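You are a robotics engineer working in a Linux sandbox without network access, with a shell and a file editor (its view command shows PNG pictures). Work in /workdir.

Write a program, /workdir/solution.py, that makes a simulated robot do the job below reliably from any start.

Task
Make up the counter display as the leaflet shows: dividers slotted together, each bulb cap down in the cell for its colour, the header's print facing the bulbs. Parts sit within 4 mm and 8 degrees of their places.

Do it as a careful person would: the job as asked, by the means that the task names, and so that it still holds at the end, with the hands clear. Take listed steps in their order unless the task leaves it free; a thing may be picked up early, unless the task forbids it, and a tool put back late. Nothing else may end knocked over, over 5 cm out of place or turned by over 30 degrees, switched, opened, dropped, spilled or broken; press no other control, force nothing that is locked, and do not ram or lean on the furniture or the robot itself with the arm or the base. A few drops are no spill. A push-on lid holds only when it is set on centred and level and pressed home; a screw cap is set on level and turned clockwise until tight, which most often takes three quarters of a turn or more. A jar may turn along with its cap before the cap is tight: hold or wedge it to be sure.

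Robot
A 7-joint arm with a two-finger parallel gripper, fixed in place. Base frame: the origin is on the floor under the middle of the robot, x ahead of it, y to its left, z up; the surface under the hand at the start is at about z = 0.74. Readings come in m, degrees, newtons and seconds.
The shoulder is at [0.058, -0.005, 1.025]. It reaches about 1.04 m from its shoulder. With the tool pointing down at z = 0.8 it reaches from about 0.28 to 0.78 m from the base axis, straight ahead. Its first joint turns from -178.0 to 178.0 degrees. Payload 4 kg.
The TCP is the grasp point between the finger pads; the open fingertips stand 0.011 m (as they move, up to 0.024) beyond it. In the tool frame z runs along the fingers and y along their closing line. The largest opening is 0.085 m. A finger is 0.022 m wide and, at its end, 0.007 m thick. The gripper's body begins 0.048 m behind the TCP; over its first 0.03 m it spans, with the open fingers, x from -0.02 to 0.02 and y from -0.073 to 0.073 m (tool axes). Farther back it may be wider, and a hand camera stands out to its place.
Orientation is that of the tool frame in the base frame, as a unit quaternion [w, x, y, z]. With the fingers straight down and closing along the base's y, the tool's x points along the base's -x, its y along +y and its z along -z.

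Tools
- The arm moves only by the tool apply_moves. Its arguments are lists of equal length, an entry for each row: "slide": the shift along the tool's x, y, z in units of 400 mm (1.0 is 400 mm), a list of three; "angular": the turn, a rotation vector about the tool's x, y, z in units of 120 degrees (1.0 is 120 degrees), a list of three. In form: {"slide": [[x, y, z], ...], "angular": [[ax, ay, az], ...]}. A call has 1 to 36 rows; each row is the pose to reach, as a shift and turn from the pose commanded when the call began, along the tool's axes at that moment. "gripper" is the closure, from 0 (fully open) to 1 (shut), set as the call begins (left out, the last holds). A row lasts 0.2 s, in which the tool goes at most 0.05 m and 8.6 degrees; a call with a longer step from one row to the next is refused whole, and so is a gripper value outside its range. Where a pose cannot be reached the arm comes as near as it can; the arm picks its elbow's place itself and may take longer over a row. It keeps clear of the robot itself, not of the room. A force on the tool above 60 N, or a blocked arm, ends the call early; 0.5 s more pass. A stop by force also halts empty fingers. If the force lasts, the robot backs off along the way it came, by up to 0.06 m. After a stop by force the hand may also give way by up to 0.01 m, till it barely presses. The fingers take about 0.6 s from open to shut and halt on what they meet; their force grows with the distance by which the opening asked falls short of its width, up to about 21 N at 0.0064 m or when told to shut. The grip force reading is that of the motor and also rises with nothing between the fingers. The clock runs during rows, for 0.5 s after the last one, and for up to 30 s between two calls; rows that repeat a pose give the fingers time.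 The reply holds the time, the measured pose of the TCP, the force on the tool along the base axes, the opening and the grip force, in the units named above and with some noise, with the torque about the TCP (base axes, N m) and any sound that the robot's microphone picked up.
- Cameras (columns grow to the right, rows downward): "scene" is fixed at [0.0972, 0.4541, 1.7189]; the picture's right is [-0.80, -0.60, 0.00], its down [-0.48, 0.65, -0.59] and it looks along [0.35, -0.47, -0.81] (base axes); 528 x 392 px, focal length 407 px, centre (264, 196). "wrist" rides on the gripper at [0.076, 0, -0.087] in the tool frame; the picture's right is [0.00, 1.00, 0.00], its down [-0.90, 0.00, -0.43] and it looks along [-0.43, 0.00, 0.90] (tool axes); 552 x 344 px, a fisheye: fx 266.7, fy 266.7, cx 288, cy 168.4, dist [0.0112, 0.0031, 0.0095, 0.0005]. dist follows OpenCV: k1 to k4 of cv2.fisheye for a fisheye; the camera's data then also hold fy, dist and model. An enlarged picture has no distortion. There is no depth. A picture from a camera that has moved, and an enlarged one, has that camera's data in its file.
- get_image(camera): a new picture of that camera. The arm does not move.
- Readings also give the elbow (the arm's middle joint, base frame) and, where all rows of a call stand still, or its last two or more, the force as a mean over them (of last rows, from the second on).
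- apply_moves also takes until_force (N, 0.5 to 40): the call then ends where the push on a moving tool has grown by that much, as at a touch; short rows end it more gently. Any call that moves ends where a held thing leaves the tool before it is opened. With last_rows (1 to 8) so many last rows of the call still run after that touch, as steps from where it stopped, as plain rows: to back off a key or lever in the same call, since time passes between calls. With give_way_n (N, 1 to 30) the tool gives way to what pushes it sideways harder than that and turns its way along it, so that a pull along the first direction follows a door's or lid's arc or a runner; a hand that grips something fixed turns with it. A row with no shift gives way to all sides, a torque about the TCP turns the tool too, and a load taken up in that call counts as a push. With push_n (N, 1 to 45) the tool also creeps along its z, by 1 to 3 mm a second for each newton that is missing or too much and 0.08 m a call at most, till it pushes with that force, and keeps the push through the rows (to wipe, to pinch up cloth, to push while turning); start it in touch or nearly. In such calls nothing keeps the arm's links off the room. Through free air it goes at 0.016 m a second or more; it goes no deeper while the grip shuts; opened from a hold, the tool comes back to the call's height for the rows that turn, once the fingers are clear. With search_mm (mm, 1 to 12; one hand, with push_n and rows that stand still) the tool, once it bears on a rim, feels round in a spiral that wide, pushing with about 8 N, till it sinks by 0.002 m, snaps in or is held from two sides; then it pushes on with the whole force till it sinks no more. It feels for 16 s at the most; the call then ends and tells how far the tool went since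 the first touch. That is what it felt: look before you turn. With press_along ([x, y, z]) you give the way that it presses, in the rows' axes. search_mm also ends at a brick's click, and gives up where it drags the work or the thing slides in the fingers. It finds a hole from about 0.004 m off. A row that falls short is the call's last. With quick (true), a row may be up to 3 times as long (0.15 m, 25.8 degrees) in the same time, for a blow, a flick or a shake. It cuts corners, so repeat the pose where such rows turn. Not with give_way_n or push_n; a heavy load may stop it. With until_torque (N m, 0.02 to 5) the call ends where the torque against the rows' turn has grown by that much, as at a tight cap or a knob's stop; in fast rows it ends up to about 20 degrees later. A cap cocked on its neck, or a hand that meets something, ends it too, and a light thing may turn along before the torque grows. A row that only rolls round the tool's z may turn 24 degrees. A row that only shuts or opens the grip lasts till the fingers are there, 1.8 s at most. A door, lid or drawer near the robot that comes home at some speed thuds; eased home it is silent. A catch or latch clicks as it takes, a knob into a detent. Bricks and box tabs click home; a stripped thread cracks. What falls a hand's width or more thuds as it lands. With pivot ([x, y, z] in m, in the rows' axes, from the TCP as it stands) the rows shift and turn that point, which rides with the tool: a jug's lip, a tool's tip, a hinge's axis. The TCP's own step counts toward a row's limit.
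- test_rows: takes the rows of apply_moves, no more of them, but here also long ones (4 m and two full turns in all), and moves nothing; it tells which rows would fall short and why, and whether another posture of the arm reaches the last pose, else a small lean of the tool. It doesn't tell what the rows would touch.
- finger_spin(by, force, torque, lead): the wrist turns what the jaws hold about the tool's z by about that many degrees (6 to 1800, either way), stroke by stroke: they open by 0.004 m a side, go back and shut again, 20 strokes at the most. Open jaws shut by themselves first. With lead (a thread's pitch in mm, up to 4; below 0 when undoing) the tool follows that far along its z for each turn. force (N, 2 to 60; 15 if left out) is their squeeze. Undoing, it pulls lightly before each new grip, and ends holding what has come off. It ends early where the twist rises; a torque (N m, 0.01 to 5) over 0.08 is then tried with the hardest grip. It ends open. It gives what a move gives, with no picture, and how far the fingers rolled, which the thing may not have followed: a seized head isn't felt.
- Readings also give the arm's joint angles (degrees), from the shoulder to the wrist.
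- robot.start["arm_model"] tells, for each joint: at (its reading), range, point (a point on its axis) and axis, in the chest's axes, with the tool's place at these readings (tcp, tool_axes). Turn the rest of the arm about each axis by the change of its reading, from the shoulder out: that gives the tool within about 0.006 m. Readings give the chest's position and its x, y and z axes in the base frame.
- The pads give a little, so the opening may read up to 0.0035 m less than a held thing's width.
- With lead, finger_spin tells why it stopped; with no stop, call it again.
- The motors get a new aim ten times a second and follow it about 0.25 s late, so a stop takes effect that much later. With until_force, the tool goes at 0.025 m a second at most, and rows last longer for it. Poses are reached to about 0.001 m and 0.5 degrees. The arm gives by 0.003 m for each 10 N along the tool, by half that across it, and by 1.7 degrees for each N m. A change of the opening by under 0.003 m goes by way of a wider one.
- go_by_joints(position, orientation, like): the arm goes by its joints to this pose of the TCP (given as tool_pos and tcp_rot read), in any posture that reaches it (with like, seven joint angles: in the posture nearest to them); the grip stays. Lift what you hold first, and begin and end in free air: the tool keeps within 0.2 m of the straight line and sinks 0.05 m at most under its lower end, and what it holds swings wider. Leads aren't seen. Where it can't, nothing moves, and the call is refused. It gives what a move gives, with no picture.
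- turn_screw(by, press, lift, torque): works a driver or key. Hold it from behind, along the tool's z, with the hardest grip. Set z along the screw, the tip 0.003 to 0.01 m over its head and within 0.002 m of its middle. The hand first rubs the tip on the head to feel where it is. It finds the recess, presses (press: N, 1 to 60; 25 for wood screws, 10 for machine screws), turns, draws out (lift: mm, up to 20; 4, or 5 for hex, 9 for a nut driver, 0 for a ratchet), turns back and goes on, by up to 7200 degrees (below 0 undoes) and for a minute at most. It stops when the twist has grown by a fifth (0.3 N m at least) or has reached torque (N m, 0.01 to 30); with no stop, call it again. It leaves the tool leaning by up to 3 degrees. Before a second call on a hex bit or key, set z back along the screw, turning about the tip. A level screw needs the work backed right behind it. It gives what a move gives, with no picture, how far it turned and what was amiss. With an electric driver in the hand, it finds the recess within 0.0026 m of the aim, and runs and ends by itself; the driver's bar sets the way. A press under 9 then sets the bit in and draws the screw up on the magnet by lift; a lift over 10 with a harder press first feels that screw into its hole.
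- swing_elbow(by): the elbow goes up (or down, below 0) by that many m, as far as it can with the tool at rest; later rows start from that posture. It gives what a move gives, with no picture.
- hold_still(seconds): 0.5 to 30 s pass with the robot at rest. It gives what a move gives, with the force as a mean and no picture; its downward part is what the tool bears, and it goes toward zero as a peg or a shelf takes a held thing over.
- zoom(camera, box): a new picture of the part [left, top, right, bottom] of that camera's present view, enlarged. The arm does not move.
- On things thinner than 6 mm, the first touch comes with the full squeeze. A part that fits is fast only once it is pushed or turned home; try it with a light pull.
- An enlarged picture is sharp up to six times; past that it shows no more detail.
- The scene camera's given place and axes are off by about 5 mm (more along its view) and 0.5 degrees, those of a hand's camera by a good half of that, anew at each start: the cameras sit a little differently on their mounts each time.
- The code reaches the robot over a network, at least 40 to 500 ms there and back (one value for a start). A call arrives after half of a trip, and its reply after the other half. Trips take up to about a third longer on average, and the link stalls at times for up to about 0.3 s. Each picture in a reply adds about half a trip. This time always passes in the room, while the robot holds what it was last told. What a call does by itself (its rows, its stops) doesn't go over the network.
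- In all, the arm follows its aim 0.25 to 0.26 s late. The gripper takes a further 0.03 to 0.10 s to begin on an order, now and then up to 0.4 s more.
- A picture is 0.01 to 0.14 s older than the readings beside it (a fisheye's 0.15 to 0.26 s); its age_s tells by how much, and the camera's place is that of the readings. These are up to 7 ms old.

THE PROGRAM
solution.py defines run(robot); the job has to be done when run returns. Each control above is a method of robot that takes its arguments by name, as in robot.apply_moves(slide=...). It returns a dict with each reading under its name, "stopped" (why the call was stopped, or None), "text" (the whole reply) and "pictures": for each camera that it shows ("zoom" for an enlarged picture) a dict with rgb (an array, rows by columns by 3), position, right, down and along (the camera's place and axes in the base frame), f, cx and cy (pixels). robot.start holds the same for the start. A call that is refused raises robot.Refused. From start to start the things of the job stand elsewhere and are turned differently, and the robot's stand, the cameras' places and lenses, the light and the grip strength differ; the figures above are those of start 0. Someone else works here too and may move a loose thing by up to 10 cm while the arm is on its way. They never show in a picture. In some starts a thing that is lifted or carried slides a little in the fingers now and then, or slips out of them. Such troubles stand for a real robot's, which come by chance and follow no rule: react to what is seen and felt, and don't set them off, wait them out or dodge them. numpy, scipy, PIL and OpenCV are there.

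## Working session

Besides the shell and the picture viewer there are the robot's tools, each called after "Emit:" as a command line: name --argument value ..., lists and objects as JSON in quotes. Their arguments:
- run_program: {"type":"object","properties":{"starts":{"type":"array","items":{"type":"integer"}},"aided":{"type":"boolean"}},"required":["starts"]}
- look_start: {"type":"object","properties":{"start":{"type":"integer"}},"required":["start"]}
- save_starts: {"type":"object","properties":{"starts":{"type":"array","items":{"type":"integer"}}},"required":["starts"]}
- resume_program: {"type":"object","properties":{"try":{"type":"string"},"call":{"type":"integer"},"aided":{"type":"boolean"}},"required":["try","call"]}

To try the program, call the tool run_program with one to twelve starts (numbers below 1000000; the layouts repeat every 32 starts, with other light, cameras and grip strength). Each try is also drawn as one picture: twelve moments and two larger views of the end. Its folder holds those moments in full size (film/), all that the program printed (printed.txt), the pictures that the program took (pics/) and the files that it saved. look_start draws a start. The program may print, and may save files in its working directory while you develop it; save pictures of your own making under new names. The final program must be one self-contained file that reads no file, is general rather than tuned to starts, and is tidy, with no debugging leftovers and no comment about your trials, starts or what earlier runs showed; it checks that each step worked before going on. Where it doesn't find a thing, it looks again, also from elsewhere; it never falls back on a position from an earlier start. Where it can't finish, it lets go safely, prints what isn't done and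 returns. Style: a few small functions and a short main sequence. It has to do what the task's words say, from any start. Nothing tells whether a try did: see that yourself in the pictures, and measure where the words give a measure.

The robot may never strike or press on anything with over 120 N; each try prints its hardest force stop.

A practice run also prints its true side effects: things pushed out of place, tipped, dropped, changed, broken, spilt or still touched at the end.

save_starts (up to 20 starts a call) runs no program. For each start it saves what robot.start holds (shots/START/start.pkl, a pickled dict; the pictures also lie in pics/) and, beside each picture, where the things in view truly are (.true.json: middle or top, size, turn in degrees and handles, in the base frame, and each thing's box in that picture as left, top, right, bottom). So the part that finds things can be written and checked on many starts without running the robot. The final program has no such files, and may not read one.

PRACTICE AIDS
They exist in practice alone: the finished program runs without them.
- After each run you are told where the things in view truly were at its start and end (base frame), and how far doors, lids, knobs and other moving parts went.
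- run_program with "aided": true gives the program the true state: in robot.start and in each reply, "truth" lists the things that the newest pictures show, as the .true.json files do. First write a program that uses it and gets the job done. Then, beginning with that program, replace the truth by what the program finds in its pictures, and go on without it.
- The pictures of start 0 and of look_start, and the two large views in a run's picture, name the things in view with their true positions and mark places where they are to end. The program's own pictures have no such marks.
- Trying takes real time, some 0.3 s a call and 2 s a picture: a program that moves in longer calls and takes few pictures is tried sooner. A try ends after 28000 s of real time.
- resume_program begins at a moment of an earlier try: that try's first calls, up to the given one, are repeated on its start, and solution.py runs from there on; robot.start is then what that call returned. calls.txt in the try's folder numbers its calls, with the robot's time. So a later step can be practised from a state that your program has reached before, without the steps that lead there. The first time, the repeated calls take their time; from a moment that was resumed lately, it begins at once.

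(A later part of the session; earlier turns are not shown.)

Emit:
run_program --starts '[1048,1049,1050,1051,1052,1053,1054,1055,1056,1057,1058,1059]'

```text
start 1048: the program ran to its end; ended at 630 s after 326 calls; force stops 0; side effects: none; picture: runs/072_start1048/film.png
truly, at the start (base frame, m): display tray middle [0.303, 0.515, 0.769], turned -45.0 degrees; long divider middle [0.045, 0.735, 0.761], turned -30.0 degrees; long divider middle [0.066, 0.772, 0.761], turned -30.0 degrees; short divider middle [-0.018, 0.626, 0.761], turned -30.0 degrees; short divider middle [0.003, 0.663, 0.761], turned -30.0 degrees; short divider middle [0.024, 0.699, 0.761], turned -30.0 degrees; header card middle [0.086, 0.806, 0.823], turned -30.0 degrees; yellow party bulb middle [0.715, 0.411, 0.776], turned 109.0 degrees; blue party bulb middle [0.381, 0.238, 0.776], turned -25.0 degrees; green party bulb middle [0.53, 0.572, 0.776], turned 18.0 degrees; red party bulb middle [0.626, 0.275, 0.78], turned -49.0 degrees; blue party bulb middle [0.62, 0.446, 0.776], turned -131.0 degrees; green party bulb middle [0.562, 0.492, 0.776], turned -38.0 degrees; red party bulb middle [0.447, 0.153, 0.776], turned -166.0 degrees; yellow party bulb middle [0.159, 0.441, 0.776], turned 141.0 degrees; green party bulb middle [0.677, 0.33, 0.776], turned 124.0 degrees
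truly, at the end (base frame, m): display tray middle [0.304, 0.516, 0.769], turned -45.0 degrees; long divider middle [0.323, 0.536, 0.775], turned -45.0 degrees; long divider middle [0.28, 0.491, 0.775], turned -45.0 degrees; short divider middle [0.345, 0.47, 0.775], turned -135.0 degrees; short divider middle [0.301, 0.513, 0.775], turned -135.0 degrees; short divider middle [0.257, 0.557, 0.775], turned -135.0 degrees; header card middle [0.372, 0.584, 0.819], turned -45.0 degrees; yellow party bulb middle [0.192, 0.535, 0.78], turned 139.0 degrees; blue party bulb middle [0.235, 0.58, 0.78], turned 5.0 degrees; green party bulb middle [0.279, 0.623, 0.78], turned 48.0 degrees; red party bulb middle [0.323, 0.492, 0.78], turned -4.0 degrees; blue party bulb middle [0.236, 0.491, 0.78], turned -101.0 degrees; green party bulb middle [0.279, 0.535, 0.78], turned -8.0 degrees; red party bulb middle [0.323, 0.579, 0.78], turned -120.0 degrees; yellow party bulb middle [0.368, 0.536, 0.78], turned 126.0 degrees; green party bulb middle [0.28, 0.447, 0.78], turned 169.0 degrees
Going after a short divider again: a thing slipped out of the fingers.

start 1049: the program ran to its end; ended at 773 s after 335 calls; force stops 0; side effects: none; picture: runs/072_start1049/film.png
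truly, at the start (base frame, m): display tray middle [0.273, 0.333, 0.769], turned -54.0 degrees; long divider middle [0.108, 0.668, 0.761], turned -56.0 degrees; long divider middle [0.143, 0.692, 0.761], turned -56.0 degrees; short divider middle [0.004, 0.597, 0.761], turned -56.0 degrees; short divider middle [0.039, 0.621, 0.761], turned -56.0 degrees; short divider middle [0.074, 0.644, 0.761], turned -56.0 degrees; header card middle [0.176, 0.714, 0.823], turned -56.0 degrees; yellow party bulb middle [0.486, 0.374, 0.776], turned 72.0 degrees; blue party bulb middle [0.649, 0.382, 0.776], turned -99.0 degrees; green party bulb middle [0.661, 0.169, 0.78], turned -45.0 degrees; red party bulb middle [0.53, 0.301, 0.78], turned -45.0 degrees; blue party bulb middle [0.396, 0.476, 0.776], turned 0.0 degrees; green party bulb middle [0.724, 0.311, 0.776], turned -116.0 degrees; red party bulb middle [0.69, 0.073, 0.776], turned 32.0 degrees; yellow party bulb middle [0.539, 0.435, 0.776], turned -76.0 degrees; green party bulb middle [0.567, -0.036, 0.776], turned 132.0 degrees
truly, at the end (base frame, m): display tray middle [0.274, 0.333, 0.769], turned -54.0 degrees; long divider middle [0.296, 0.349, 0.775], turned -54.0 degrees; long divider middle [0.246, 0.313, 0.775], turned -54.0 degrees; short divider middle [0.307, 0.281, 0.775], turned -144.0 degrees; short divider middle [0.271, 0.331, 0.775], turned -144.0 degrees; short divider middle [0.235, 0.381, 0.775], turned -144.0 degrees; header card middle [0.353, 0.389, 0.819], turned -54.0 degrees; yellow party bulb middle [0.34, 0.343, 0.78], turned 78.0 degrees; blue party bulb middle [0.217, 0.406, 0.78], turned -77.0 degrees; green party bulb middle [0.253, 0.356, 0.78], turned 6.0 degrees; red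 party bulb middle [0.303, 0.393, 0.78], turned -24.0 degrees; blue party bulb middle [0.376, 0.293, 0.78], turned -8.0 degrees; green party bulb middle [0.239, 0.27, 0.78], turned -80.0 degrees; red party bulb middle [0.276, 0.219, 0.78], turned 68.0 degrees; yellow party bulb middle [0.326, 0.257, 0.78], turned -93.0 degrees; green party bulb middle [0.266, 0.443, 0.78], turned -132.0 degrees

start 1050: the program ran to its end; ended at 640 s after 323 calls; force stops 0; side effects: none; picture: runs/072_start1050/film.png
truly, at the start (base frame, m): display tray middle [0.387, 0.393, 0.769], turned 135.0 degrees; long divider middle [0.224, 0.657, 0.761], turned -19.0 degrees; long divider middle [0.238, 0.697, 0.761], turned -19.0 degrees; short divider middle [0.183, 0.538, 0.761], turned -19.0 degrees; short divider middle [0.197, 0.578, 0.761], turned -19.0 degrees; short divider middle [0.21, 0.617, 0.761], turned -19.0 degrees; header card middle [0.251, 0.734, 0.823], turned -19.0 degrees; yellow party bulb middle [0.661, 0.449, 0.776], turned -130.0 degrees; blue party bulb middle [0.469, 0.102, 0.776], turned 177.0 degrees; green party bulb middle [0.732, 0.169, 0.78], turned -45.0 degrees; red party bulb middle [0.791, 0.263, 0.776], turned 24.0 degrees; blue party bulb middle [0.394, 0.143, 0.776], turned -64.0 degrees; green party bulb middle [0.568, 0.042, 0.776], turned -17.0 degrees; red party bulb middle [0.526, 0.552, 0.776], turned -51.0 degrees; yellow party bulb middle [0.735, 0.332, 0.776], turned -147.0 degrees; green party bulb middle [0.644, 0.081, 0.78], turned -45.0 degrees
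truly, at the end (base frame, m): display tray middle [0.386, 0.393, 0.769], turned 135.0 degrees; long divider middle [0.367, 0.374, 0.775], turned -45.0 degrees; long divider middle [0.41, 0.418, 0.775], turned -45.0 degrees; short divider middle [0.344, 0.44, 0.775], turned 46.0 degrees; short divider middle [0.389, 0.396, 0.775], turned -135.0 degrees; short divider middle [0.433, 0.352, 0.775], turned -134.0 degrees; header card middle [0.317, 0.326, 0.819], turned 135.0 degrees; yellow party bulb middle [0.322, 0.374, 0.78], turned -130.0 degrees; blue party bulb middle [0.454, 0.33, 0.78], turned -123.0 degrees; green party bulb middle [0.411, 0.462, 0.78], turned -15.0 degrees; red party bulb middle [0.367, 0.505, 0.78], turned 24.0 degrees; blue party bulb middle [0.279, 0.417, 0.78], turned -19.0 degrees; green party bulb middle [0.411, 0.286, 0.78], turned 13.0 degrees; red party bulb middle [0.367, 0.33, 0.78], turned -51.0 degrees; yellow party bulb middle [0.323, 0.462, 0.78], turned -147.0 degrees; green party bulb middle [0.412, 0.374, 0.78], turned 0.0 degrees

start 1051: the program ran to its end; ended at 729 s after 348 calls; force stops 0; side effects: none; picture: runs/072_start1051/film.png
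truly, at the start (base frame, m): display tray middle [0.263, 0.509, 0.769], turned 45.0 degrees; long divider middle [0.054, 0.736, 0.761], turned -58.0 degrees; long divider middle [0.09, 0.758, 0.761], turned -58.0 degrees; short divider middle [-0.053, 0.67, 0.761], turned -58.0 degrees; short divider middle [-0.017, 0.692, 0.761], turned -58.0 degrees; short divider middle [0.019, 0.714, 0.761], turned -58.0 degrees; header card middle [0.124, 0.778, 0.823], turned -58.0 degrees; yellow party bulb middle [0.631, 0.09, 0.776], turned 81.0 degrees; blue party bulb middle [0.493, 0.035, 0.776], turned -35.0 degrees; green party bulb middle [0.729, 0.224, 0.776], turned -161.0 degrees; red party bulb middle [0.375, 0.394, 0.776], turned -90.0 degrees; blue party bulb middle [0.546, 0.412, 0.776], turned -43.0 degrees; green party bulb middle [0.306, 0.334, 0.776], turned 32.0 degrees; red party bulb middle [0.416, 0.122, 0.776], turned -99.0 degrees; yellow party bulb middle [0.638, 0.373, 0.776], turned -5.0 degrees; green party bulb middle [0.503, 0.152, 0.78], turned -45.0 degrees
truly, at the end (base frame, m): display tray middle [0.263, 0.51, 0.769], turned 45.0 degrees; long divider middle [0.243, 0.529, 0.775], turned 45.0 degrees; long divider middle [0.288, 0.486, 0.775], turned 45.0 degrees; short divider middle [0.31, 0.551, 0.775], turned -44.0 degrees; short divider middle [0.265, 0.507, 0.775], turned -43.0 degrees; short divider middle [0.222, 0.464, 0.775], turned -43.0 degrees; header card middle [0.196, 0.58, 0.819], turned 45.0 degrees; yellow party bulb middle [0.244, 0.398, 0.78], turned 141.0 degrees; blue party bulb middle [0.288, 0.442, 0.78], turned 131.0 degrees; green party bulb middle [0.331, 0.486, 0.78], turned -116.0 degrees; red party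 bulb middle [0.2, 0.53, 0.78], turned -60.0 degrees; blue party bulb middle [0.2, 0.442, 0.78], turned -13.0 degrees; green party bulb middle [0.156, 0.486, 0.78], turned 46.0 degrees; red party bulb middle [0.375, 0.53, 0.78], turned -54.0 degrees; yellow party bulb middle [0.331, 0.574, 0.78], turned 25.0 degrees; green party bulb middle [0.244, 0.486, 0.78], turned 15.0 degrees

start 1052: the program ran to its end; ended at 615 s after 323 calls; force stops 0; side effects: none; picture: runs/072_start1052/film.png
truly, at the start (base frame, m): display tray middle [0.421, 0.457, 0.769], turned -131.0 degrees; long divider middle [0.222, 0.631, 0.761], turned -43.0 degrees; long divider middle [0.251, 0.662, 0.761], turned -43.0 degrees; short divider middle [0.136, 0.539, 0.761], turned -43.0 degrees; short divider middle [0.165, 0.57, 0.761], turned -43.0 degrees; short divider middle [0.194, 0.6, 0.761], turned -43.0 degrees; header card middle [0.278, 0.691, 0.823], turned -43.0 degrees; yellow party bulb middle [0.549, 0.356, 0.776], turned 103.0 degrees; blue party bulb middle [0.451, 0.136, 0.776], turned 92.0 degrees; green party bulb middle [0.717, 0.338, 0.776], turned 46.0 degrees; red party bulb middle [0.621, 0.404, 0.776], turned 130.0 degrees; blue party bulb middle [0.594, 0.007, 0.776], turned 174.0 degrees; green party bulb middle [0.688, 0.125, 0.78], turned -45.0 degrees; red party bulb middle [0.528, 0.064, 0.776], turned 19.0 degrees; yellow party bulb middle [0.865, 0.174, 0.776], turned 119.0 degrees; green party bulb middle [0.78, 0.275, 0.776], turned 97.0 degrees
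truly, at the end (base frame, m): display tray middle [0.421, 0.458, 0.769], turned -132.0 degrees; long divider middle [0.442, 0.44, 0.775], turned -131.0 degrees; long divider middle [0.395, 0.481, 0.775], turned -132.0 degrees; short divider middle [0.377, 0.414, 0.775], turned -40.0 degrees; short divider middle [0.418, 0.46, 0.775], turned -40.0 degrees; short divider middle [0.459, 0.507, 0.775], turned -40.0 degrees; header card middle [0.494, 0.395, 0.819], turned -132.0 degrees; yellow party bulb middle [0.444, 0.396, 0.78], turned 107.0 degrees; blue party bulb middle [0.402, 0.35, 0.78], turned 96.0 degrees; green party bulb middle [0.526, 0.489, 0.78], turned 64.0 degrees; red party bulb middle [0.485, 0.442, 0.78], turned 133.0 degrees; blue party bulb middle [0.48, 0.53, 0.78], turned -138.0 degrees; green party bulb middle [0.351, 0.479, 0.78], turned 3.0 degrees; red party bulb middle [0.31, 0.432, 0.78], turned 67.0 degrees; yellow party bulb middle [0.434, 0.571, 0.78], turned -163.0 degrees; green party bulb middle [0.439, 0.484, 0.78], turned 101.0 degrees

start 1053: the program ran to its end; ended at 620 s after 340 calls; force stops 0; side effects: none; picture: runs/072_start1053/film.png
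truly, at the start (base frame, m): display tray middle [0.374, 0.374, 0.769], turned -45.0 degrees; long divider middle [0.225, 0.633, 0.761], turned -59.0 degrees; long divider middle [0.261, 0.655, 0.761], turned -59.0 degrees; short divider middle [0.116, 0.569, 0.761], turned -59.0 degrees; short divider middle [0.152, 0.59, 0.761], turned -59.0 degrees; short divider middle [0.188, 0.612, 0.761], turned -59.0 degrees; header card middle [0.295, 0.675, 0.823], turned -59.0 degrees; yellow party bulb middle [0.623, 0.255, 0.78], turned -42.0 degrees; blue party bulb middle [0.563, 0.417, 0.776], turned -91.0 degrees; green party bulb middle [0.763, 0.039, 0.776], turned -41.0 degrees; red party bulb middle [0.329, 0.168, 0.776], turned -51.0 degrees; blue party bulb middle [0.766, 0.251, 0.776], turned -119.0 degrees; green party bulb middle [0.698, 0.389, 0.776], turned 105.0 degrees; red party bulb middle [0.457, 0.564, 0.776], turned -156.0 degrees; yellow party bulb middle [0.514, 0.038, 0.776], turned -147.0 degrees; green party bulb middle [0.578, -0.052, 0.776], turned -80.0 degrees
truly, at the end (base frame, m): display tray middle [0.376, 0.376, 0.769], turned -45.0 degrees; long divider middle [0.395, 0.396, 0.775], turned -45.0 degrees; long divider middle [0.352, 0.351, 0.775], turned -45.0 degrees; short divider middle [0.418, 0.33, 0.775], turned -134.0 degrees; short divider middle [0.374, 0.374, 0.775], turned -134.0 degrees; short divider middle [0.329, 0.417, 0.775], turned -134.0 degrees; header card middle [0.446, 0.443, 0.819], turned -45.0 degrees; yellow party bulb middle [0.44, 0.308, 0.78], turned -27.0 degrees; blue party bulb middle [0.484, 0.352, 0.78], turned -91.0 degrees; green party bulb middle [0.352, 0.307, 0.78], turned -10.0 degrees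; red party bulb middle [0.396, 0.44, 0.78], turned -21.0 degrees; blue party bulb middle [0.309, 0.351, 0.78], turned -122.0 degrees; green party bulb middle [0.353, 0.483, 0.78], turned 120.0 degrees; red party bulb middle [0.396, 0.351, 0.78], turned -156.0 degrees; yellow party bulb middle [0.264, 0.395, 0.78], turned -102.0 degrees; green party bulb middle [0.353, 0.395, 0.78], turned -20.0 degrees

start 1054: the program ran to its end; ended at 610 s after 310 calls; force stops 0; side effects: none; picture: runs/072_start1054/film.png
truly, at the start (base frame, m): display tray middle [0.349, 0.519, 0.769], turned -141.0 degrees; long divider middle [0.128, 0.718, 0.761], turned -37.0 degrees; long divider middle [0.153, 0.751, 0.761], turned -37.0 degrees; short divider middle [0.052, 0.618, 0.761], turned -37.0 degrees; short divider middle [0.077, 0.651, 0.761], turned -37.0 degrees; short divider middle [0.103, 0.684, 0.761], turned -37.0 degrees; header card middle [0.177, 0.783, 0.823], turned -37.0 degrees; yellow party bulb middle [0.538, 0.292, 0.78], turned -45.0 degrees; blue party bulb middle [0.242, 0.219, 0.776], turned -107.0 degrees; green party bulb middle [0.688, 0.455, 0.776], turned -29.0 degrees; red party bulb middle [0.494, 0.336, 0.78], turned -45.0 degrees; blue party bulb middle [0.466, 0.044, 0.776], turned -96.0 degrees; green party bulb middle [0.411, 0.102, 0.776], turned -127.0 degrees; red party bulb middle [0.681, 0.147, 0.776], turned 71.0 degrees; yellow party bulb middle [0.206, 0.38, 0.776], turned 136.0 degrees; green party bulb middle [0.62, 0.324, 0.776], turned 28.0 degrees
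truly, at the end (base frame, m): display tray middle [0.349, 0.518, 0.769], turned -141.0 degrees; long divider middle [0.367, 0.497, 0.775], turned 39.0 degrees; long divider middle [0.328, 0.545, 0.775], turned -141.0 degrees; short divider middle [0.299, 0.481, 0.775], turned -50.0 degrees; short divider middle [0.347, 0.52, 0.775], turned -51.0 degrees; short divider middle [0.396, 0.559, 0.775], turned -51.0 degrees; header card middle [0.409, 0.442, 0.819], turned -141.0 degrees; yellow party bulb middle [0.275, 0.463, 0.78], turned -21.0 degrees; blue party bulb middle [0.315, 0.414, 0.78], turned -98.0 degrees; green party bulb middle [0.371, 0.54, 0.78], turned -5.0 degrees; red party bulb middle [0.41, 0.493, 0.78], turned -51.0 degrees; blue party bulb middle [0.42, 0.579, 0.78], turned -42.0 degrees; green party bulb middle [0.284, 0.55, 0.78], turned -73.0 degrees; red party bulb middle [0.236, 0.511, 0.78], turned 125.0 degrees; yellow party bulb middle [0.363, 0.453, 0.78], turned 115.0 degrees; green party bulb middle [0.459, 0.531, 0.78], turned 37.0 degrees

start 1055: the program ran to its end; ended at 620 s after 324 calls; force stops 0; side effects: none; picture: runs/072_start1055/film.png
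truly, at the start (base frame, m): display tray middle [0.426, 0.014, 0.769], turned -90.0 degrees; long divider middle [0.447, 0.32, 0.761], turned -108.0 degrees; long divider middle [0.487, 0.308, 0.761], turned -108.0 degrees; short divider middle [0.327, 0.359, 0.761], turned -108.0 degrees; short divider middle [0.367, 0.346, 0.761], turned -108.0 degrees; short divider middle [0.407, 0.333, 0.761], turned -108.0 degrees; header card middle [0.524, 0.295, 0.823], turned -108.0 degrees; yellow party bulb middle [0.536, -0.406, 0.776], turned -116.0 degrees; blue party bulb middle [0.278, -0.103, 0.776], turned -167.0 degrees; green party bulb middle [0.287, -0.444, 0.776], turned 174.0 degrees; red party bulb middle [0.602, 0.034, 0.776], turned -68.0 degrees; blue party bulb middle [0.602, -0.117, 0.776], turned 16.0 degrees; green party bulb middle [0.565, -0.327, 0.776], turned 64.0 degrees; red party bulb middle [0.268, -0.253, 0.776], turned -33.0 degrees; yellow party bulb middle [0.425, -0.274, 0.78], turned -90.0 degrees; green party bulb middle [0.428, -0.491, 0.776], turned -129.0 degrees
truly, at the end (base frame, m): display tray middle [0.427, 0.014, 0.769], turned -90.0 degrees; long divider middle [0.454, 0.015, 0.775], turned -90.0 degrees; long divider middle [0.392, 0.015, 0.775], turned 90.0 degrees; short divider middle [0.423, -0.047, 0.775], turned -180.0 degrees; short divider middle [0.423, 0.015, 0.775], turned -179.0 degrees; short divider middle [0.423, 0.077, 0.775], turned -179.0 degrees; header card middle [0.523, 0.013, 0.819], turned -90.0 degrees; yellow party bulb middle [0.361, 0.108, 0.78], turned -71.0 degrees; blue party bulb middle [0.485, -0.079, 0.78], turned -152.0 degrees; green party bulb middle [0.424, 0.046, 0.78],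 turned -111.0 degrees; red party bulb middle [0.485, 0.046, 0.78], turned -67.0 degrees; blue party bulb middle [0.423, 0.108, 0.78], turned 31.0 degrees; green party bulb middle [0.486, 0.108, 0.78], turned 138.0 degrees; red party bulb middle [0.361, -0.079, 0.78], turned 12.0 degrees; yellow party bulb middle [0.485, -0.016, 0.78], turned -60.0 degrees; green party bulb middle [0.361, -0.016, 0.78], turned -69.0 degrees

start 1056: the program ran to its end; ended at 610 s after 321 calls; force stops 0; side effects: none; picture: runs/072_start1056/film.png
truly, at the start (base frame, m): display tray middle [0.551, -0.004, 0.769], turned -90.0 degrees; long divider middle [0.588, 0.308, 0.761], turned -91.0 degrees; long divider middle [0.63, 0.307, 0.761], turned -91.0 degrees; short divider middle [0.462, 0.311, 0.761], turned -91.0 degrees; short divider middle [0.504, 0.31, 0.761], turned -91.0 degrees; short divider middle [0.546, 0.309, 0.761], turned -91.0 degrees; header card middle [0.669, 0.306, 0.823], turned -91.0 degrees; yellow party bulb middle [0.586, -0.468, 0.776], turned -158.0 degrees; blue party bulb middle [0.653, -0.403, 0.776], turned -90.0 degrees; green party bulb middle [0.306, -0.331, 0.776], turned -177.0 degrees; red party bulb middle [0.327, -0.252, 0.776], turned -65.0 degrees; blue party bulb middle [0.475, -0.336, 0.78], turned -90.0 degrees; green party bulb middle [0.369, -0.408, 0.776], turned 4.0 degrees; red party bulb middle [0.475, -0.212, 0.78], turned -90.0 degrees; yellow party bulb middle [0.351, -0.102, 0.776], turned 152.0 degrees; green party bulb middle [0.639, -0.277, 0.776], turned 79.0 degrees
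truly, at the end (base frame, m): display tray middle [0.551, -0.004, 0.769], turned -90.0 degrees; long divider middle [0.579, -0.004, 0.775], turned -90.0 degrees; long divider middle [0.517, -0.004, 0.775], turned -90.0 degrees; short divider middle [0.547, -0.065, 0.775], turned 180.0 degrees; short divider middle [0.548, -0.004, 0.775], turned 179.0 degrees; short divider middle [0.548, 0.058, 0.775], turned 180.0 degrees; header card middle [0.648, -0.004, 0.819], turned -90.0 degrees; yellow party bulb middle [0.486, 0.09, 0.78], turned -114.0 degrees; blue party bulb middle [0.485, 0.028, 0.78], turned -46.0 degrees; green party bulb middle [0.548, 0.027, 0.78], turned -133.0 degrees; red party bulb middle [0.485, -0.096, 0.78], turned -36.0 degrees; blue party bulb middle [0.609, -0.097, 0.78], turned -61.0 degrees; green party bulb middle [0.486, -0.034, 0.78], turned 49.0 degrees; red party bulb middle [0.61, 0.027, 0.78], turned -90.0 degrees; yellow party bulb middle [0.61, -0.035, 0.78], turned 166.0 degrees; green party bulb middle [0.611, 0.089, 0.78], turned 94.0 degrees
Going after a header again: a thing slipped out of the fingers.

start 1057: the program ran to its end; ended at 755 s after 385 calls; force stops 0; side effects: none; picture: runs/072_start1057/film.png
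truly, at the start (base frame, m): display tray middle [0.584, -0.193, 0.769], turned -137.0 degrees; long divider middle [0.819, -0.028, 0.761], turned -126.0 degrees; long divider middle [0.853, -0.052, 0.761], turned -126.0 degrees; short divider middle [0.716, 0.045, 0.761], turned -126.0 degrees; short divider middle [0.75, 0.021, 0.761], turned -126.0 degrees; short divider middle [0.784, -0.003, 0.761], turned -126.0 degrees; header card middle [0.885, -0.075, 0.823], turned -126.0 degrees; yellow party bulb middle [0.357, -0.594, 0.759], turned -121.0 degrees; blue party bulb middle [0.586, -0.584, 0.776], turned 75.0 degrees; green party bulb middle [0.228, -0.3, 0.776], turned 5.0 degrees; red party bulb middle [0.442, -0.388, 0.78], turned -135.0 degrees; blue party bulb middle [0.538, -0.439, 0.776], turned -121.0 degrees; green party bulb middle [0.126, -0.406, 0.776], turned -52.0 degrees; red party bulb middle [0.406, -0.487, 0.776], turned -164.0 degrees; yellow party bulb middle [0.359, -0.16, 0.776], turned -160.0 degrees; green party bulb middle [0.159, -0.504, 0.776], turned 48.0 degrees
truly, at the end (base frame, m): display tray middle [0.583, -0.194, 0.769], turned -137.0 degrees; long divider middle [0.601, -0.215, 0.775], turned -137.0 degrees; long divider middle [0.559, -0.169, 0.775], turned -137.0 degrees; short divider middle [0.535, -0.234, 0.775], turned 132.0 degrees; short divider middle [0.58, -0.192, 0.775], turned 133.0 degrees; short divider middle [0.625, -0.15, 0.775], turned 132.0 degrees; header card middle [0.648, -0.266, 0.819], turned -137.0 degrees; yellow party bulb middle [0.606, -0.083, 0.78], turned 9.0 degrees; blue party bulb middle [0.648, -0.128, 0.78], turned 103.0 degrees; green party bulb middle [0.691, -0.173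, 0.78], turned 63.0 degrees; red party bulb middle [0.558, -0.213, 0.78], turned -107.0 degrees; blue party bulb middle [0.561, -0.125, 0.78], turned -93.0 degrees; green party bulb middle [0.603, -0.171, 0.78], turned 6.0 degrees; red party bulb middle [0.47, -0.211, 0.78], turned -151.0 degrees; yellow party bulb middle [0.6, -0.258, 0.78], turned -161.0 degrees; green party bulb middle [0.515, -0.167, 0.78], turned 106.0 degrees

start 1058: the program ran to its end; ended at 660 s after 341 calls; force stops 0; side effects: none; picture: runs/072_start1058/film.png
truly, at the start (base frame, m): display tray middle [0.367, 0.421, 0.769], turned -56.0 degrees; long divider middle [0.22, 0.688, 0.761], turned -36.0 degrees; long divider middle [0.244, 0.722, 0.761], turned -36.0 degrees; short divider middle [0.146, 0.586, 0.761], turned -36.0 degrees; short divider middle [0.17, 0.62, 0.761], turned -36.0 degrees; short divider middle [0.195, 0.654, 0.761], turned -36.0 degrees; header card middle [0.268, 0.754, 0.823], turned -36.0 degrees; yellow party bulb middle [0.59, 0.233, 0.78], turned -46.0 degrees; blue party bulb middle [0.459, 0.057, 0.776], turned 156.0 degrees; green party bulb middle [0.731, 0.051, 0.776], turned 134.0 degrees; red party bulb middle [0.529, 0.01, 0.776], turned -145.0 degrees; blue party bulb middle [0.615, 0.414, 0.776], turned 146.0 degrees; green party bulb middle [0.718, 0.257, 0.776], turned -157.0 degrees; red party bulb middle [0.267, 0.159, 0.776], turned -3.0 degrees; yellow party bulb middle [0.685, -0.016, 0.776], turned -31.0 degrees; green party bulb middle [0.376, 0.114, 0.776], turned -157.0 degrees
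truly, at the end (base frame, m): display tray middle [0.367, 0.412, 0.769], turned -54.0 degrees; long divider middle [0.388, 0.429, 0.775], turned -54.0 degrees; long divider middle [0.338, 0.392, 0.775], turned -54.0 degrees; short divider middle [0.4, 0.361, 0.775], turned -144.0 degrees; short divider middle [0.363, 0.41, 0.775], turned -144.0 degrees; short divider middle [0.327, 0.461, 0.775], turned 36.0 degrees; header card middle [0.445, 0.468, 0.819], turned -54.0 degrees; yellow party bulb middle [0.419, 0.334, 0.78], turned -25.0 degrees; blue party bulb middle [0.309, 0.485, 0.78], turned -153.0 degrees; green party bulb middle [0.331, 0.349, 0.78], turned 170.0 degrees; red party bulb middle [0.369, 0.298, 0.78], turned -109.0 degrees; blue party bulb middle [0.469, 0.371, 0.78], turned 153.0 degrees; green party bulb middle [0.346, 0.435, 0.78], turned -120.0 degrees; red party bulb middle [0.382, 0.385, 0.78], turned 3.0 degrees; yellow party bulb middle [0.259, 0.449, 0.78], turned 21.0 degrees; green party bulb middle [0.359, 0.52, 0.78], turned -124.0 degrees

start 1059: the program ran to its end; ended at 734 s after 338 calls; force stops 0; side effects: none; picture: runs/072_start1059/film.png
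truly, at the start (base frame, m): display tray middle [0.447, 0.044, 0.769], turned -7.0 degrees; long divider middle [0.508, 0.342, 0.761], turned -105.0 degrees; long divider middle [0.549, 0.331, 0.761], turned -105.0 degrees; short divider middle [0.386, 0.375, 0.761], turned -105.0 degrees; short divider middle [0.427, 0.364, 0.761], turned -105.0 degrees; short divider middle [0.468, 0.353, 0.761], turned -105.0 degrees; header card middle [0.587, 0.321, 0.823], turned -105.0 degrees; yellow party bulb middle [0.674, -0.347, 0.776], turned -21.0 degrees; blue party bulb middle [0.31, -0.255, 0.776], turned 46.0 degrees; green party bulb middle [0.523, -0.504, 0.776], turned -83.0 degrees; red party bulb middle [0.545, -0.168, 0.776], turned 2.0 degrees; blue party bulb middle [0.632, -0.195, 0.776], turned 166.0 degrees; green party bulb middle [0.42, -0.517, 0.776], turned -169.0 degrees; red party bulb middle [0.657, -0.443, 0.776], turned 70.0 degrees; yellow party bulb middle [0.354, -0.123, 0.776], turned 92.0 degrees; green party bulb middle [0.32, -0.35, 0.776], turned -72.0 degrees
truly, at the end (base frame, m): display tray middle [0.447, 0.044, 0.769], turned -7.0 degrees; long divider middle [0.451, 0.072, 0.775], turned 173.0 degrees; long divider middle [0.443, 0.01, 0.775], turned 173.0 degrees; short divider middle [0.509, 0.034, 0.775], turned -98.0 degrees; short divider middle [0.447, 0.041, 0.775], turned -98.0 degrees; short divider middle [0.386, 0.048, 0.775], turned -98.0 degrees; header card middle [0.458, 0.14, 0.819], turned -7.0 degrees; yellow party bulb middle [0.347, -0.01, 0.78], turned 32.0 degrees; blue party bulb middle [0.409, -0.017, 0.78], turned 100.0 degrees; green party bulb middle [0.416, 0.044, 0.78], turned 0.0 degrees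; red party bulb middle [0.477, 0.038, 0.78], turned 56.0 degrees; blue party bulb middle [0.354, 0.052, 0.78], turned -141.0 degrees; green party bulb middle [0.471, -0.025, 0.78], turned -101.0 degrees; red party bulb middle [0.532, -0.032, 0.78], turned 93.0 degrees; yellow party bulb middle [0.484, 0.099, 0.78], turned 160.0 degrees; green party bulb middle [0.361, 0.113, 0.78], turned -4.0 degrees
```

```bash
cd /workdir; cat dev/t_told.py; cat dev/endsheet.py; python dev/endsheet.py 072; for d in runs/072_*; do echo $d; cat $d/printed.txt; done; ls runs/072_start1048
```

```text
import sys, numpy as np
PLAN='GRYBBGRYYBGR'; C=np.array([((c-1.5)*62,(1-r)*62) for r in range(3) for c in range(4)])
for line in open(sys.argv[1]):
    s,rest=line.split(' ',1); it=[p.split() for p in rest.split(';')]
    tx,ty,ta=map(float,it[0][1:]); a=np.radians(ta); R=np.array([[np.cos(a),np.sin(a)],[-np.sin(a),np.cos(a)]])
    w={'bulb':0,'div':0,'head':0,'turn':0}; ok=True; cells=set()
    for k,*v in it[1:]:
        v=list(map(float,v)); p=R@(np.array(v[:2])-(tx,ty))*1000+(0,3.5)
        if k in 'RGBY':
            i=np.linalg.norm(C-p,axis=1).argmin(); cells.add(i); w['bulb']=max(w['bulb'],np.linalg.norm(C[i]-p)); ok&=PLAN[i]==k and abs(v[2]-.78)<.0015
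        else:
            P={'L':[(0,31),(0,-31)],'S':[(0,0),(62,0),(-62,0)],'H':[(0,98.25)]}[k]
            e=np.linalg.norm(np.array(P)-p,axis=1).min(); kk='head' if k=='H' else 'div'; w[kk]=max(w[kk],e)
            d=v[3]-ta-(90 if k=='S' else 0); d=(d+180)%360-180 if k=='H' else (d+90)%180-90
            w['turn']=max(w['turn'],abs(d)); ok&=abs(v[2]-(.819 if k=='H' else .775))<.0015
    print(s,'colours/heights ok' if ok and len(cells)==9 else 'BAD',{k:round(float(x),1) for k,x in w.items()})
import sys,glob,cv2,numpy as np
r=int(sys.argv[1]); ims=[]
for d in sorted(glob.glob(f'/workdir/runs/{r:03d}_*')):
    f=sorted(glob.glob(d+'/pics/*wrist*.png'))[-1]; im=cv2.imread(f)[:260,76:476].copy()
    cv2.putText(im,d.split('start')[-1],(4,250),0,0.6,(255,255,255),2); ims.append(im)
while len(ims)%3: ims.append(ims[0]*0)
cv2.imwrite('/workdir/v/a.png',np.vstack([np.hstack(ims[i:i+3]) for i in range(0,len(ims),3)]))
ims=[]
for d in sorted(glob.glob(f'/workdir/runs/{r:03d}_*')):
    im=cv2.imread(sorted(glob.glob(d+'/film/*.png'))[-1]); im=cv2.resize(im,(440,327),interpolation=cv2.INTER_AREA)
    cv2.putText(im,d.split('start')[-1],(4,320),0,0.6,(255,255,255),2); ims.append(im)
while len(ims)%3: ims.append(ims[0]*0)
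cv2.imwrite('/workdir/v/b.png',np.vstack([np.hstack(ims[i:i+3]) for i in range(0,len(ims),3)]))
runs/072_start1048
Going after a short divider again: a thing slipped out of the fingers.
runs/072_start1049
runs/072_start1050
runs/072_start1051
runs/072_start1052
runs/072_start1053
runs/072_start1054
runs/072_start1055
runs/072_start1056
Going after a header again: a thing slipped out of the fingers.
runs/072_start1057
runs/072_start1058
runs/072_start1059
calls.txt
film
film.png
pics
printed.txt
solution.py
```

View /workdir/v/a.png

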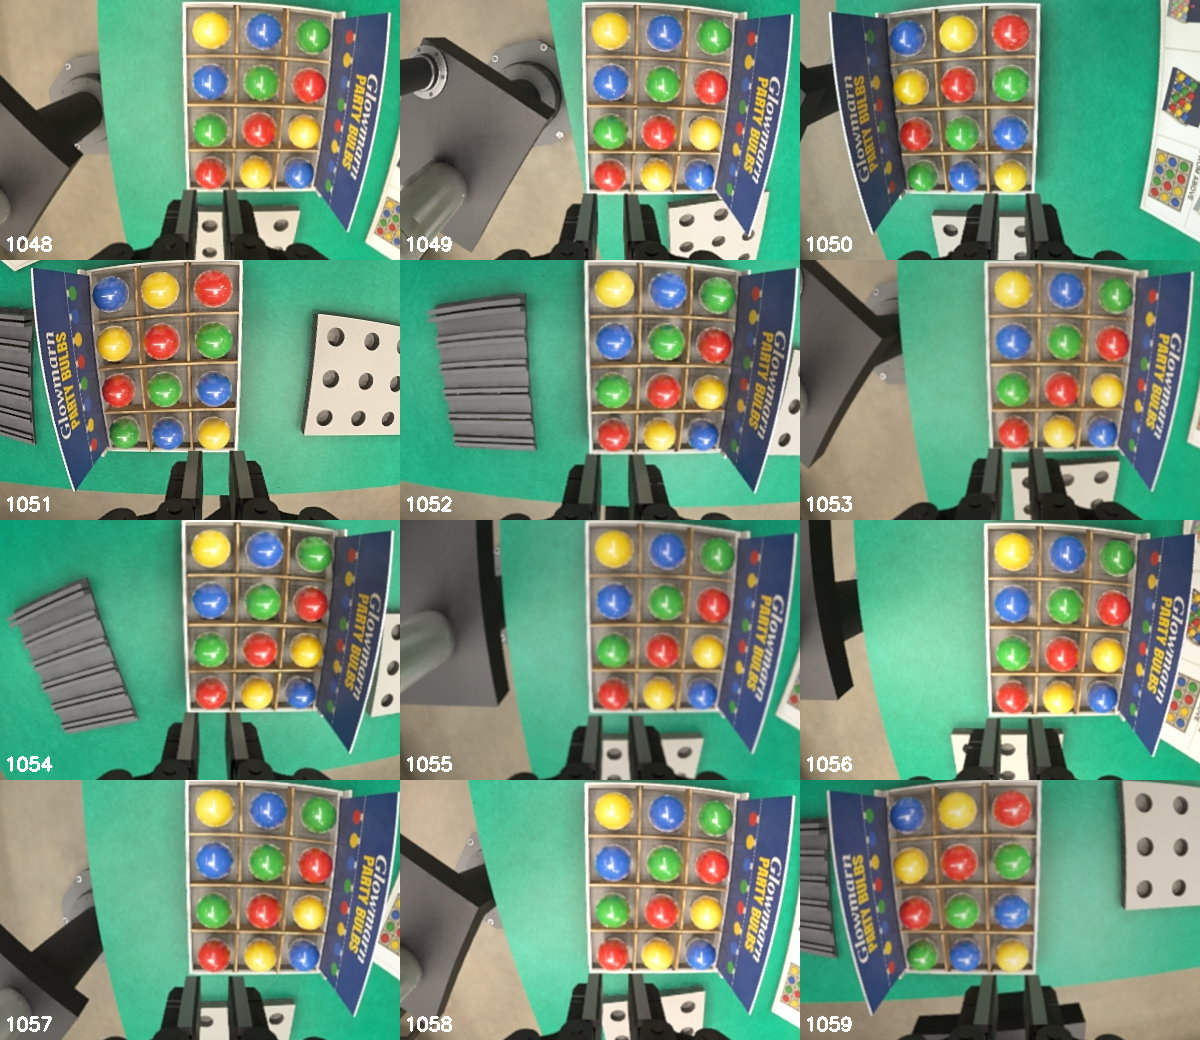

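```bash
cd /workdir; cat > ends/072.txt <<'E'
1048 T 0.304 0.516 -45; L 0.323 0.536 0.775 -45; L 0.28 0.491 0.775 -45; S 0.345 0.47 0.775 -135; S 0.301 0.513 0.775 -135; S 0.257 0.557 0.775 -135; H 0.372 0.584 0.819 -45; Y 0.192 0.535 0.78; B 0.235 0.58 0.78; G 0.279 0.623 0.78; R 0.323 0.492 0.78; B 0.236 0.491 0.78; G 0.279 0.535 0.78; R 0.323 0.579 0.78; Y 0.368 0.536 0.78; G 0.28 0.447 0.78
1049 T 0.274 0.333 -54; L 0.296 0.349 0.775 -54; L 0.246 0.313 0.775 -54; S 0.307 0.281 0.775 -144; S 0.271 0.331 0.775 -144; S 0.235 0.381 0.775 -144; H 0.353 0.389 0.819 -54; Y 0.34 0.343 0.78; B 0.217 0.406 0.78; G 0.253 0.356 0.78; R 0.303 0.393 0.78; B 0.376 0.293 0.78; G 0.239 0.27 0.78; R 0.276 0.219 0.78; Y 0.326 0.257 0.78; G 0.266 0.443 0.78
1050 T 0.386 0.393 135; L 0.367 0.374 0.775 -45; L 0.41 0.418 0.775 -45; S 0.344 0.44 0.775 46; S 0.389 0.396 0.775 -135; S 0.433 0.352 0.775 -134; H 0.317 0.326 0.819 135; Y 0.322 0.374 0.78; B 0.454 0.33 0.78; G 0.411 0.462 0.78; R 0.367 0.505 0.78; B 0.279 0.417 0.78; G 0.411 0.286 0.78; R 0.367 0.33 0.78; Y 0.323 0.462 0.78; G 0.412 0.374 0.78
1051 T 0.263 0.51 45; L 0.243 0.529 0.775 45; L 0.288 0.486 0.775 45; S 0.31 0.551 0.775 -44; S 0.265 0.507 0.775 -43; S 0.222 0.464 0.775 -43; H 0.196 0.58 0.819 45; Y 0.244 0.398 0.78; B 0.288 0.442 0.78; G 0.331 0.486 0.78; R 0.2 0.53 0.78; B 0.2 0.442 0.78; G 0.156 0.486 0.78; R 0.375 0.53 0.78; Y 0.331 0.574 0.78; G 0.244 0.486 0.78
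1052 T 0.421 0.458 -132; L 0.442 0.44 0.775 -131; L 0.395 0.481 0.775 -132; S 0.377 0.414 0.775 -40; S 0.418 0.46 0.775 -40; S 0.459 0.507 0.775 -40; H 0.494 0.395 0.819 -132; Y 0.444 0.396 0.78; B 0.402 0.35 0.78; G 0.526 0.489 0.78; R 0.485 0.442 0.78; B 0.48 0.53 0.78; G 0.351 0.479 0.78; R 0.31 0.432 0.78; Y 0.434 0.571 0.78; G 0.439 0.484 0.78
1053 T 0.376 0.376 -45; L 0.395 0.396 0.775 -45; L 0.352 0.351 0.775 -45; S 0.418 0.33 0.775 -134; S 0.374 0.374 0.775 -134; S 0.329 0.417 0.775 -134; H 0.446 0.443 0.819 -45; Y 0.44 0.308 0.78; B 0.484 0.352 0.78; G 0.352 0.307 0.78; R 0.396 0.44 0.78; B 0.309 0.351 0.78; G 0.353 0.483 0.78; R 0.396 0.351 0.78; Y 0.264 0.395 0.78; G 0.353 0.395 0.78
1054 T 0.349 0.518 -141; L 0.367 0.497 0.775 39; L 0.328 0.545 0.775 -141; S 0.299 0.481 0.775 -50; S 0.347 0.52 0.775 -51; S 0.396 0.559 0.775 -51; H 0.409 0.442 0.819 -141; Y 0.275 0.463 0.78; B 0.315 0.414 0.78; G 0.371 0.54 0.78; R 0.41 0.493 0.78; B 0.42 0.579 0.78; G 0.284 0.55 0.78; R 0.236 0.511 0.78; Y 0.363 0.453 0.78; G 0.459 0.531 0.78
1055 T 0.427 0.014 -90; L 0.454 0.015 0.775 -90; L 0.392 0.015 0.775 90; S 0.423 -0.047 0.775 -180; S 0.423 0.015 0.775 -179; S 0.423 0.077 0.775 -179; H 0.523 0.013 0.819 -90; Y 0.361 0.108 0.78; B 0.485 -0.079 0.78; G 0.424 0.046 0.78; R 0.485 0.046 0.78; B 0.423 0.108 0.78; G 0.486 0.108 0.78; R 0.361 -0.079 0.78; Y 0.485 -0.016 0.78; G 0.361 -0.016 0.78
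1056 T 0.551 -0.004 -90; L 0.579 -0.004 0.775 -90; L 0.517 -0.004 0.775 -90; S 0.547 -0.065 0.775 180; S 0.548 -0.004 0.775 179; S 0.548 0.058 0.775 180; H 0.648 -0.004 0.819 -90; Y 0.486 0.09 0.78; B 0.485 0.028 0.78; G 0.548 0.027 0.78; R 0.485 -0.096 0.78; B 0.609 -0.097 0.78; G 0.486 -0.034 0.78; R 0.61 0.027 0.78; Y 0.61 -0.035 0.78; G 0.611 0.089 0.78
1057 T 0.583 -0.194 -137; L 0.601 -0.215 0.775 -137; L 0.559 -0.169 0.775 -137; S 0.535 -0.234 0.775 132; S 0.58 -0.192 0.775 133; S 0.625 -0.15 0.775 132; H 0.648 -0.266 0.819 -137; Y 0.606 -0.083 0.78; B 0.648 -0.128 0.78; G 0.691 -0.173 0.78; R 0.558 -0.213 0.78; B 0.561 -0.125 0.78; G 0.603 -0.171 0.78; R 0.47 -0.211 0.78; Y 0.6 -0.258 0.78; G 0.515 -0.167 0.78
1058 T 0.367 0.412 -54; L 0.388 0.429 0.775 -54; L 0.338 0.392 0.775 -54; S 0.4 0.361 0.775 -144; S 0.363 0.41 0.775 -144; S 0.327 0.461 0.775 36; H 0.445 0.468 0.819 -54; Y 0.419 0.334 0.78; B 0.309 0.485 0.78; G 0.331 0.349 0.78; R 0.369 0.298 0.78; B 0.469 0.371 0.78; G 0.346 0.435 0.78; R 0.382 0.385 0.78; Y 0.259 0.449 0.78; G 0.359 0.52 0.78
1059 T 0.447 0.044 -7; L 0.451 0.072 0.775 173; L 0.443 0.01 0.775 173; S 0.509 0.034 0.775 -98; S 0.447 0.041 0.775 -98; S 0.386 0.048 0.775 -98; H 0.458 0.14 0.819 -7; Y 0.347 -0.01 0.78; B 0.409 -0.017 0.78; G 0.416 0.044 0.78; R 0.477 0.038 0.78; B 0.354 0.052 0.78; G 0.471 -0.025 0.78; R 0.532 -0.032 0.78; Y 0.484 0.099 0.78; G 0.361 0.113 0.78
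E
python dev/t_told.py ends/072.txt
```

```text
1048 colours/heights ok {'bulb': 1.0, 'div': 0.8, 'head': 1.4, 'turn': 0.0}
1049 colours/heights ok {'bulb': 1.3, 'div': 0.6, 'head': 2.4, 'turn': 0.0}
1050 colours/heights ok {'bulb': 1.7, 'div': 0.9, 'head': 2.0, 'turn': 1.0}
1051 colours/heights ok {'bulb': 0.8, 'div': 0.8, 'head': 3.0, 'turn': 2.0}
1052 colours/heights ok {'bulb': 1.2, 'div': 1.1, 'head': 2.6, 'turn': 2.0}
1053 colours/heights ok {'bulb': 1.5, 'div': 0.8, 'head': 3.0, 'turn': 1.0}
1054 colours/heights ok {'bulb': 1.5, 'div': 1.3, 'head': 2.4, 'turn': 1.0}
1055 colours/heights ok {'bulb': 1.1, 'div': 1.1, 'head': 1.6, 'turn': 1.0}
1056 colours/heights ok {'bulb': 1.5, 'div': 1.1, 'head': 2.2, 'turn': 1.0}
1057 colours/heights ok {'bulb': 1.5, 'div': 1.3, 'head': 2.7, 'turn': 1.0}
1058 colours/heights ok {'bulb': 1.8, 'div': 1.5, 'head': 1.4, 'turn': 0.0}
1059 colours/heights ok {'bulb': 1.3, 'div': 1.4, 'head': 2.0, 'turn': 1.0}
```

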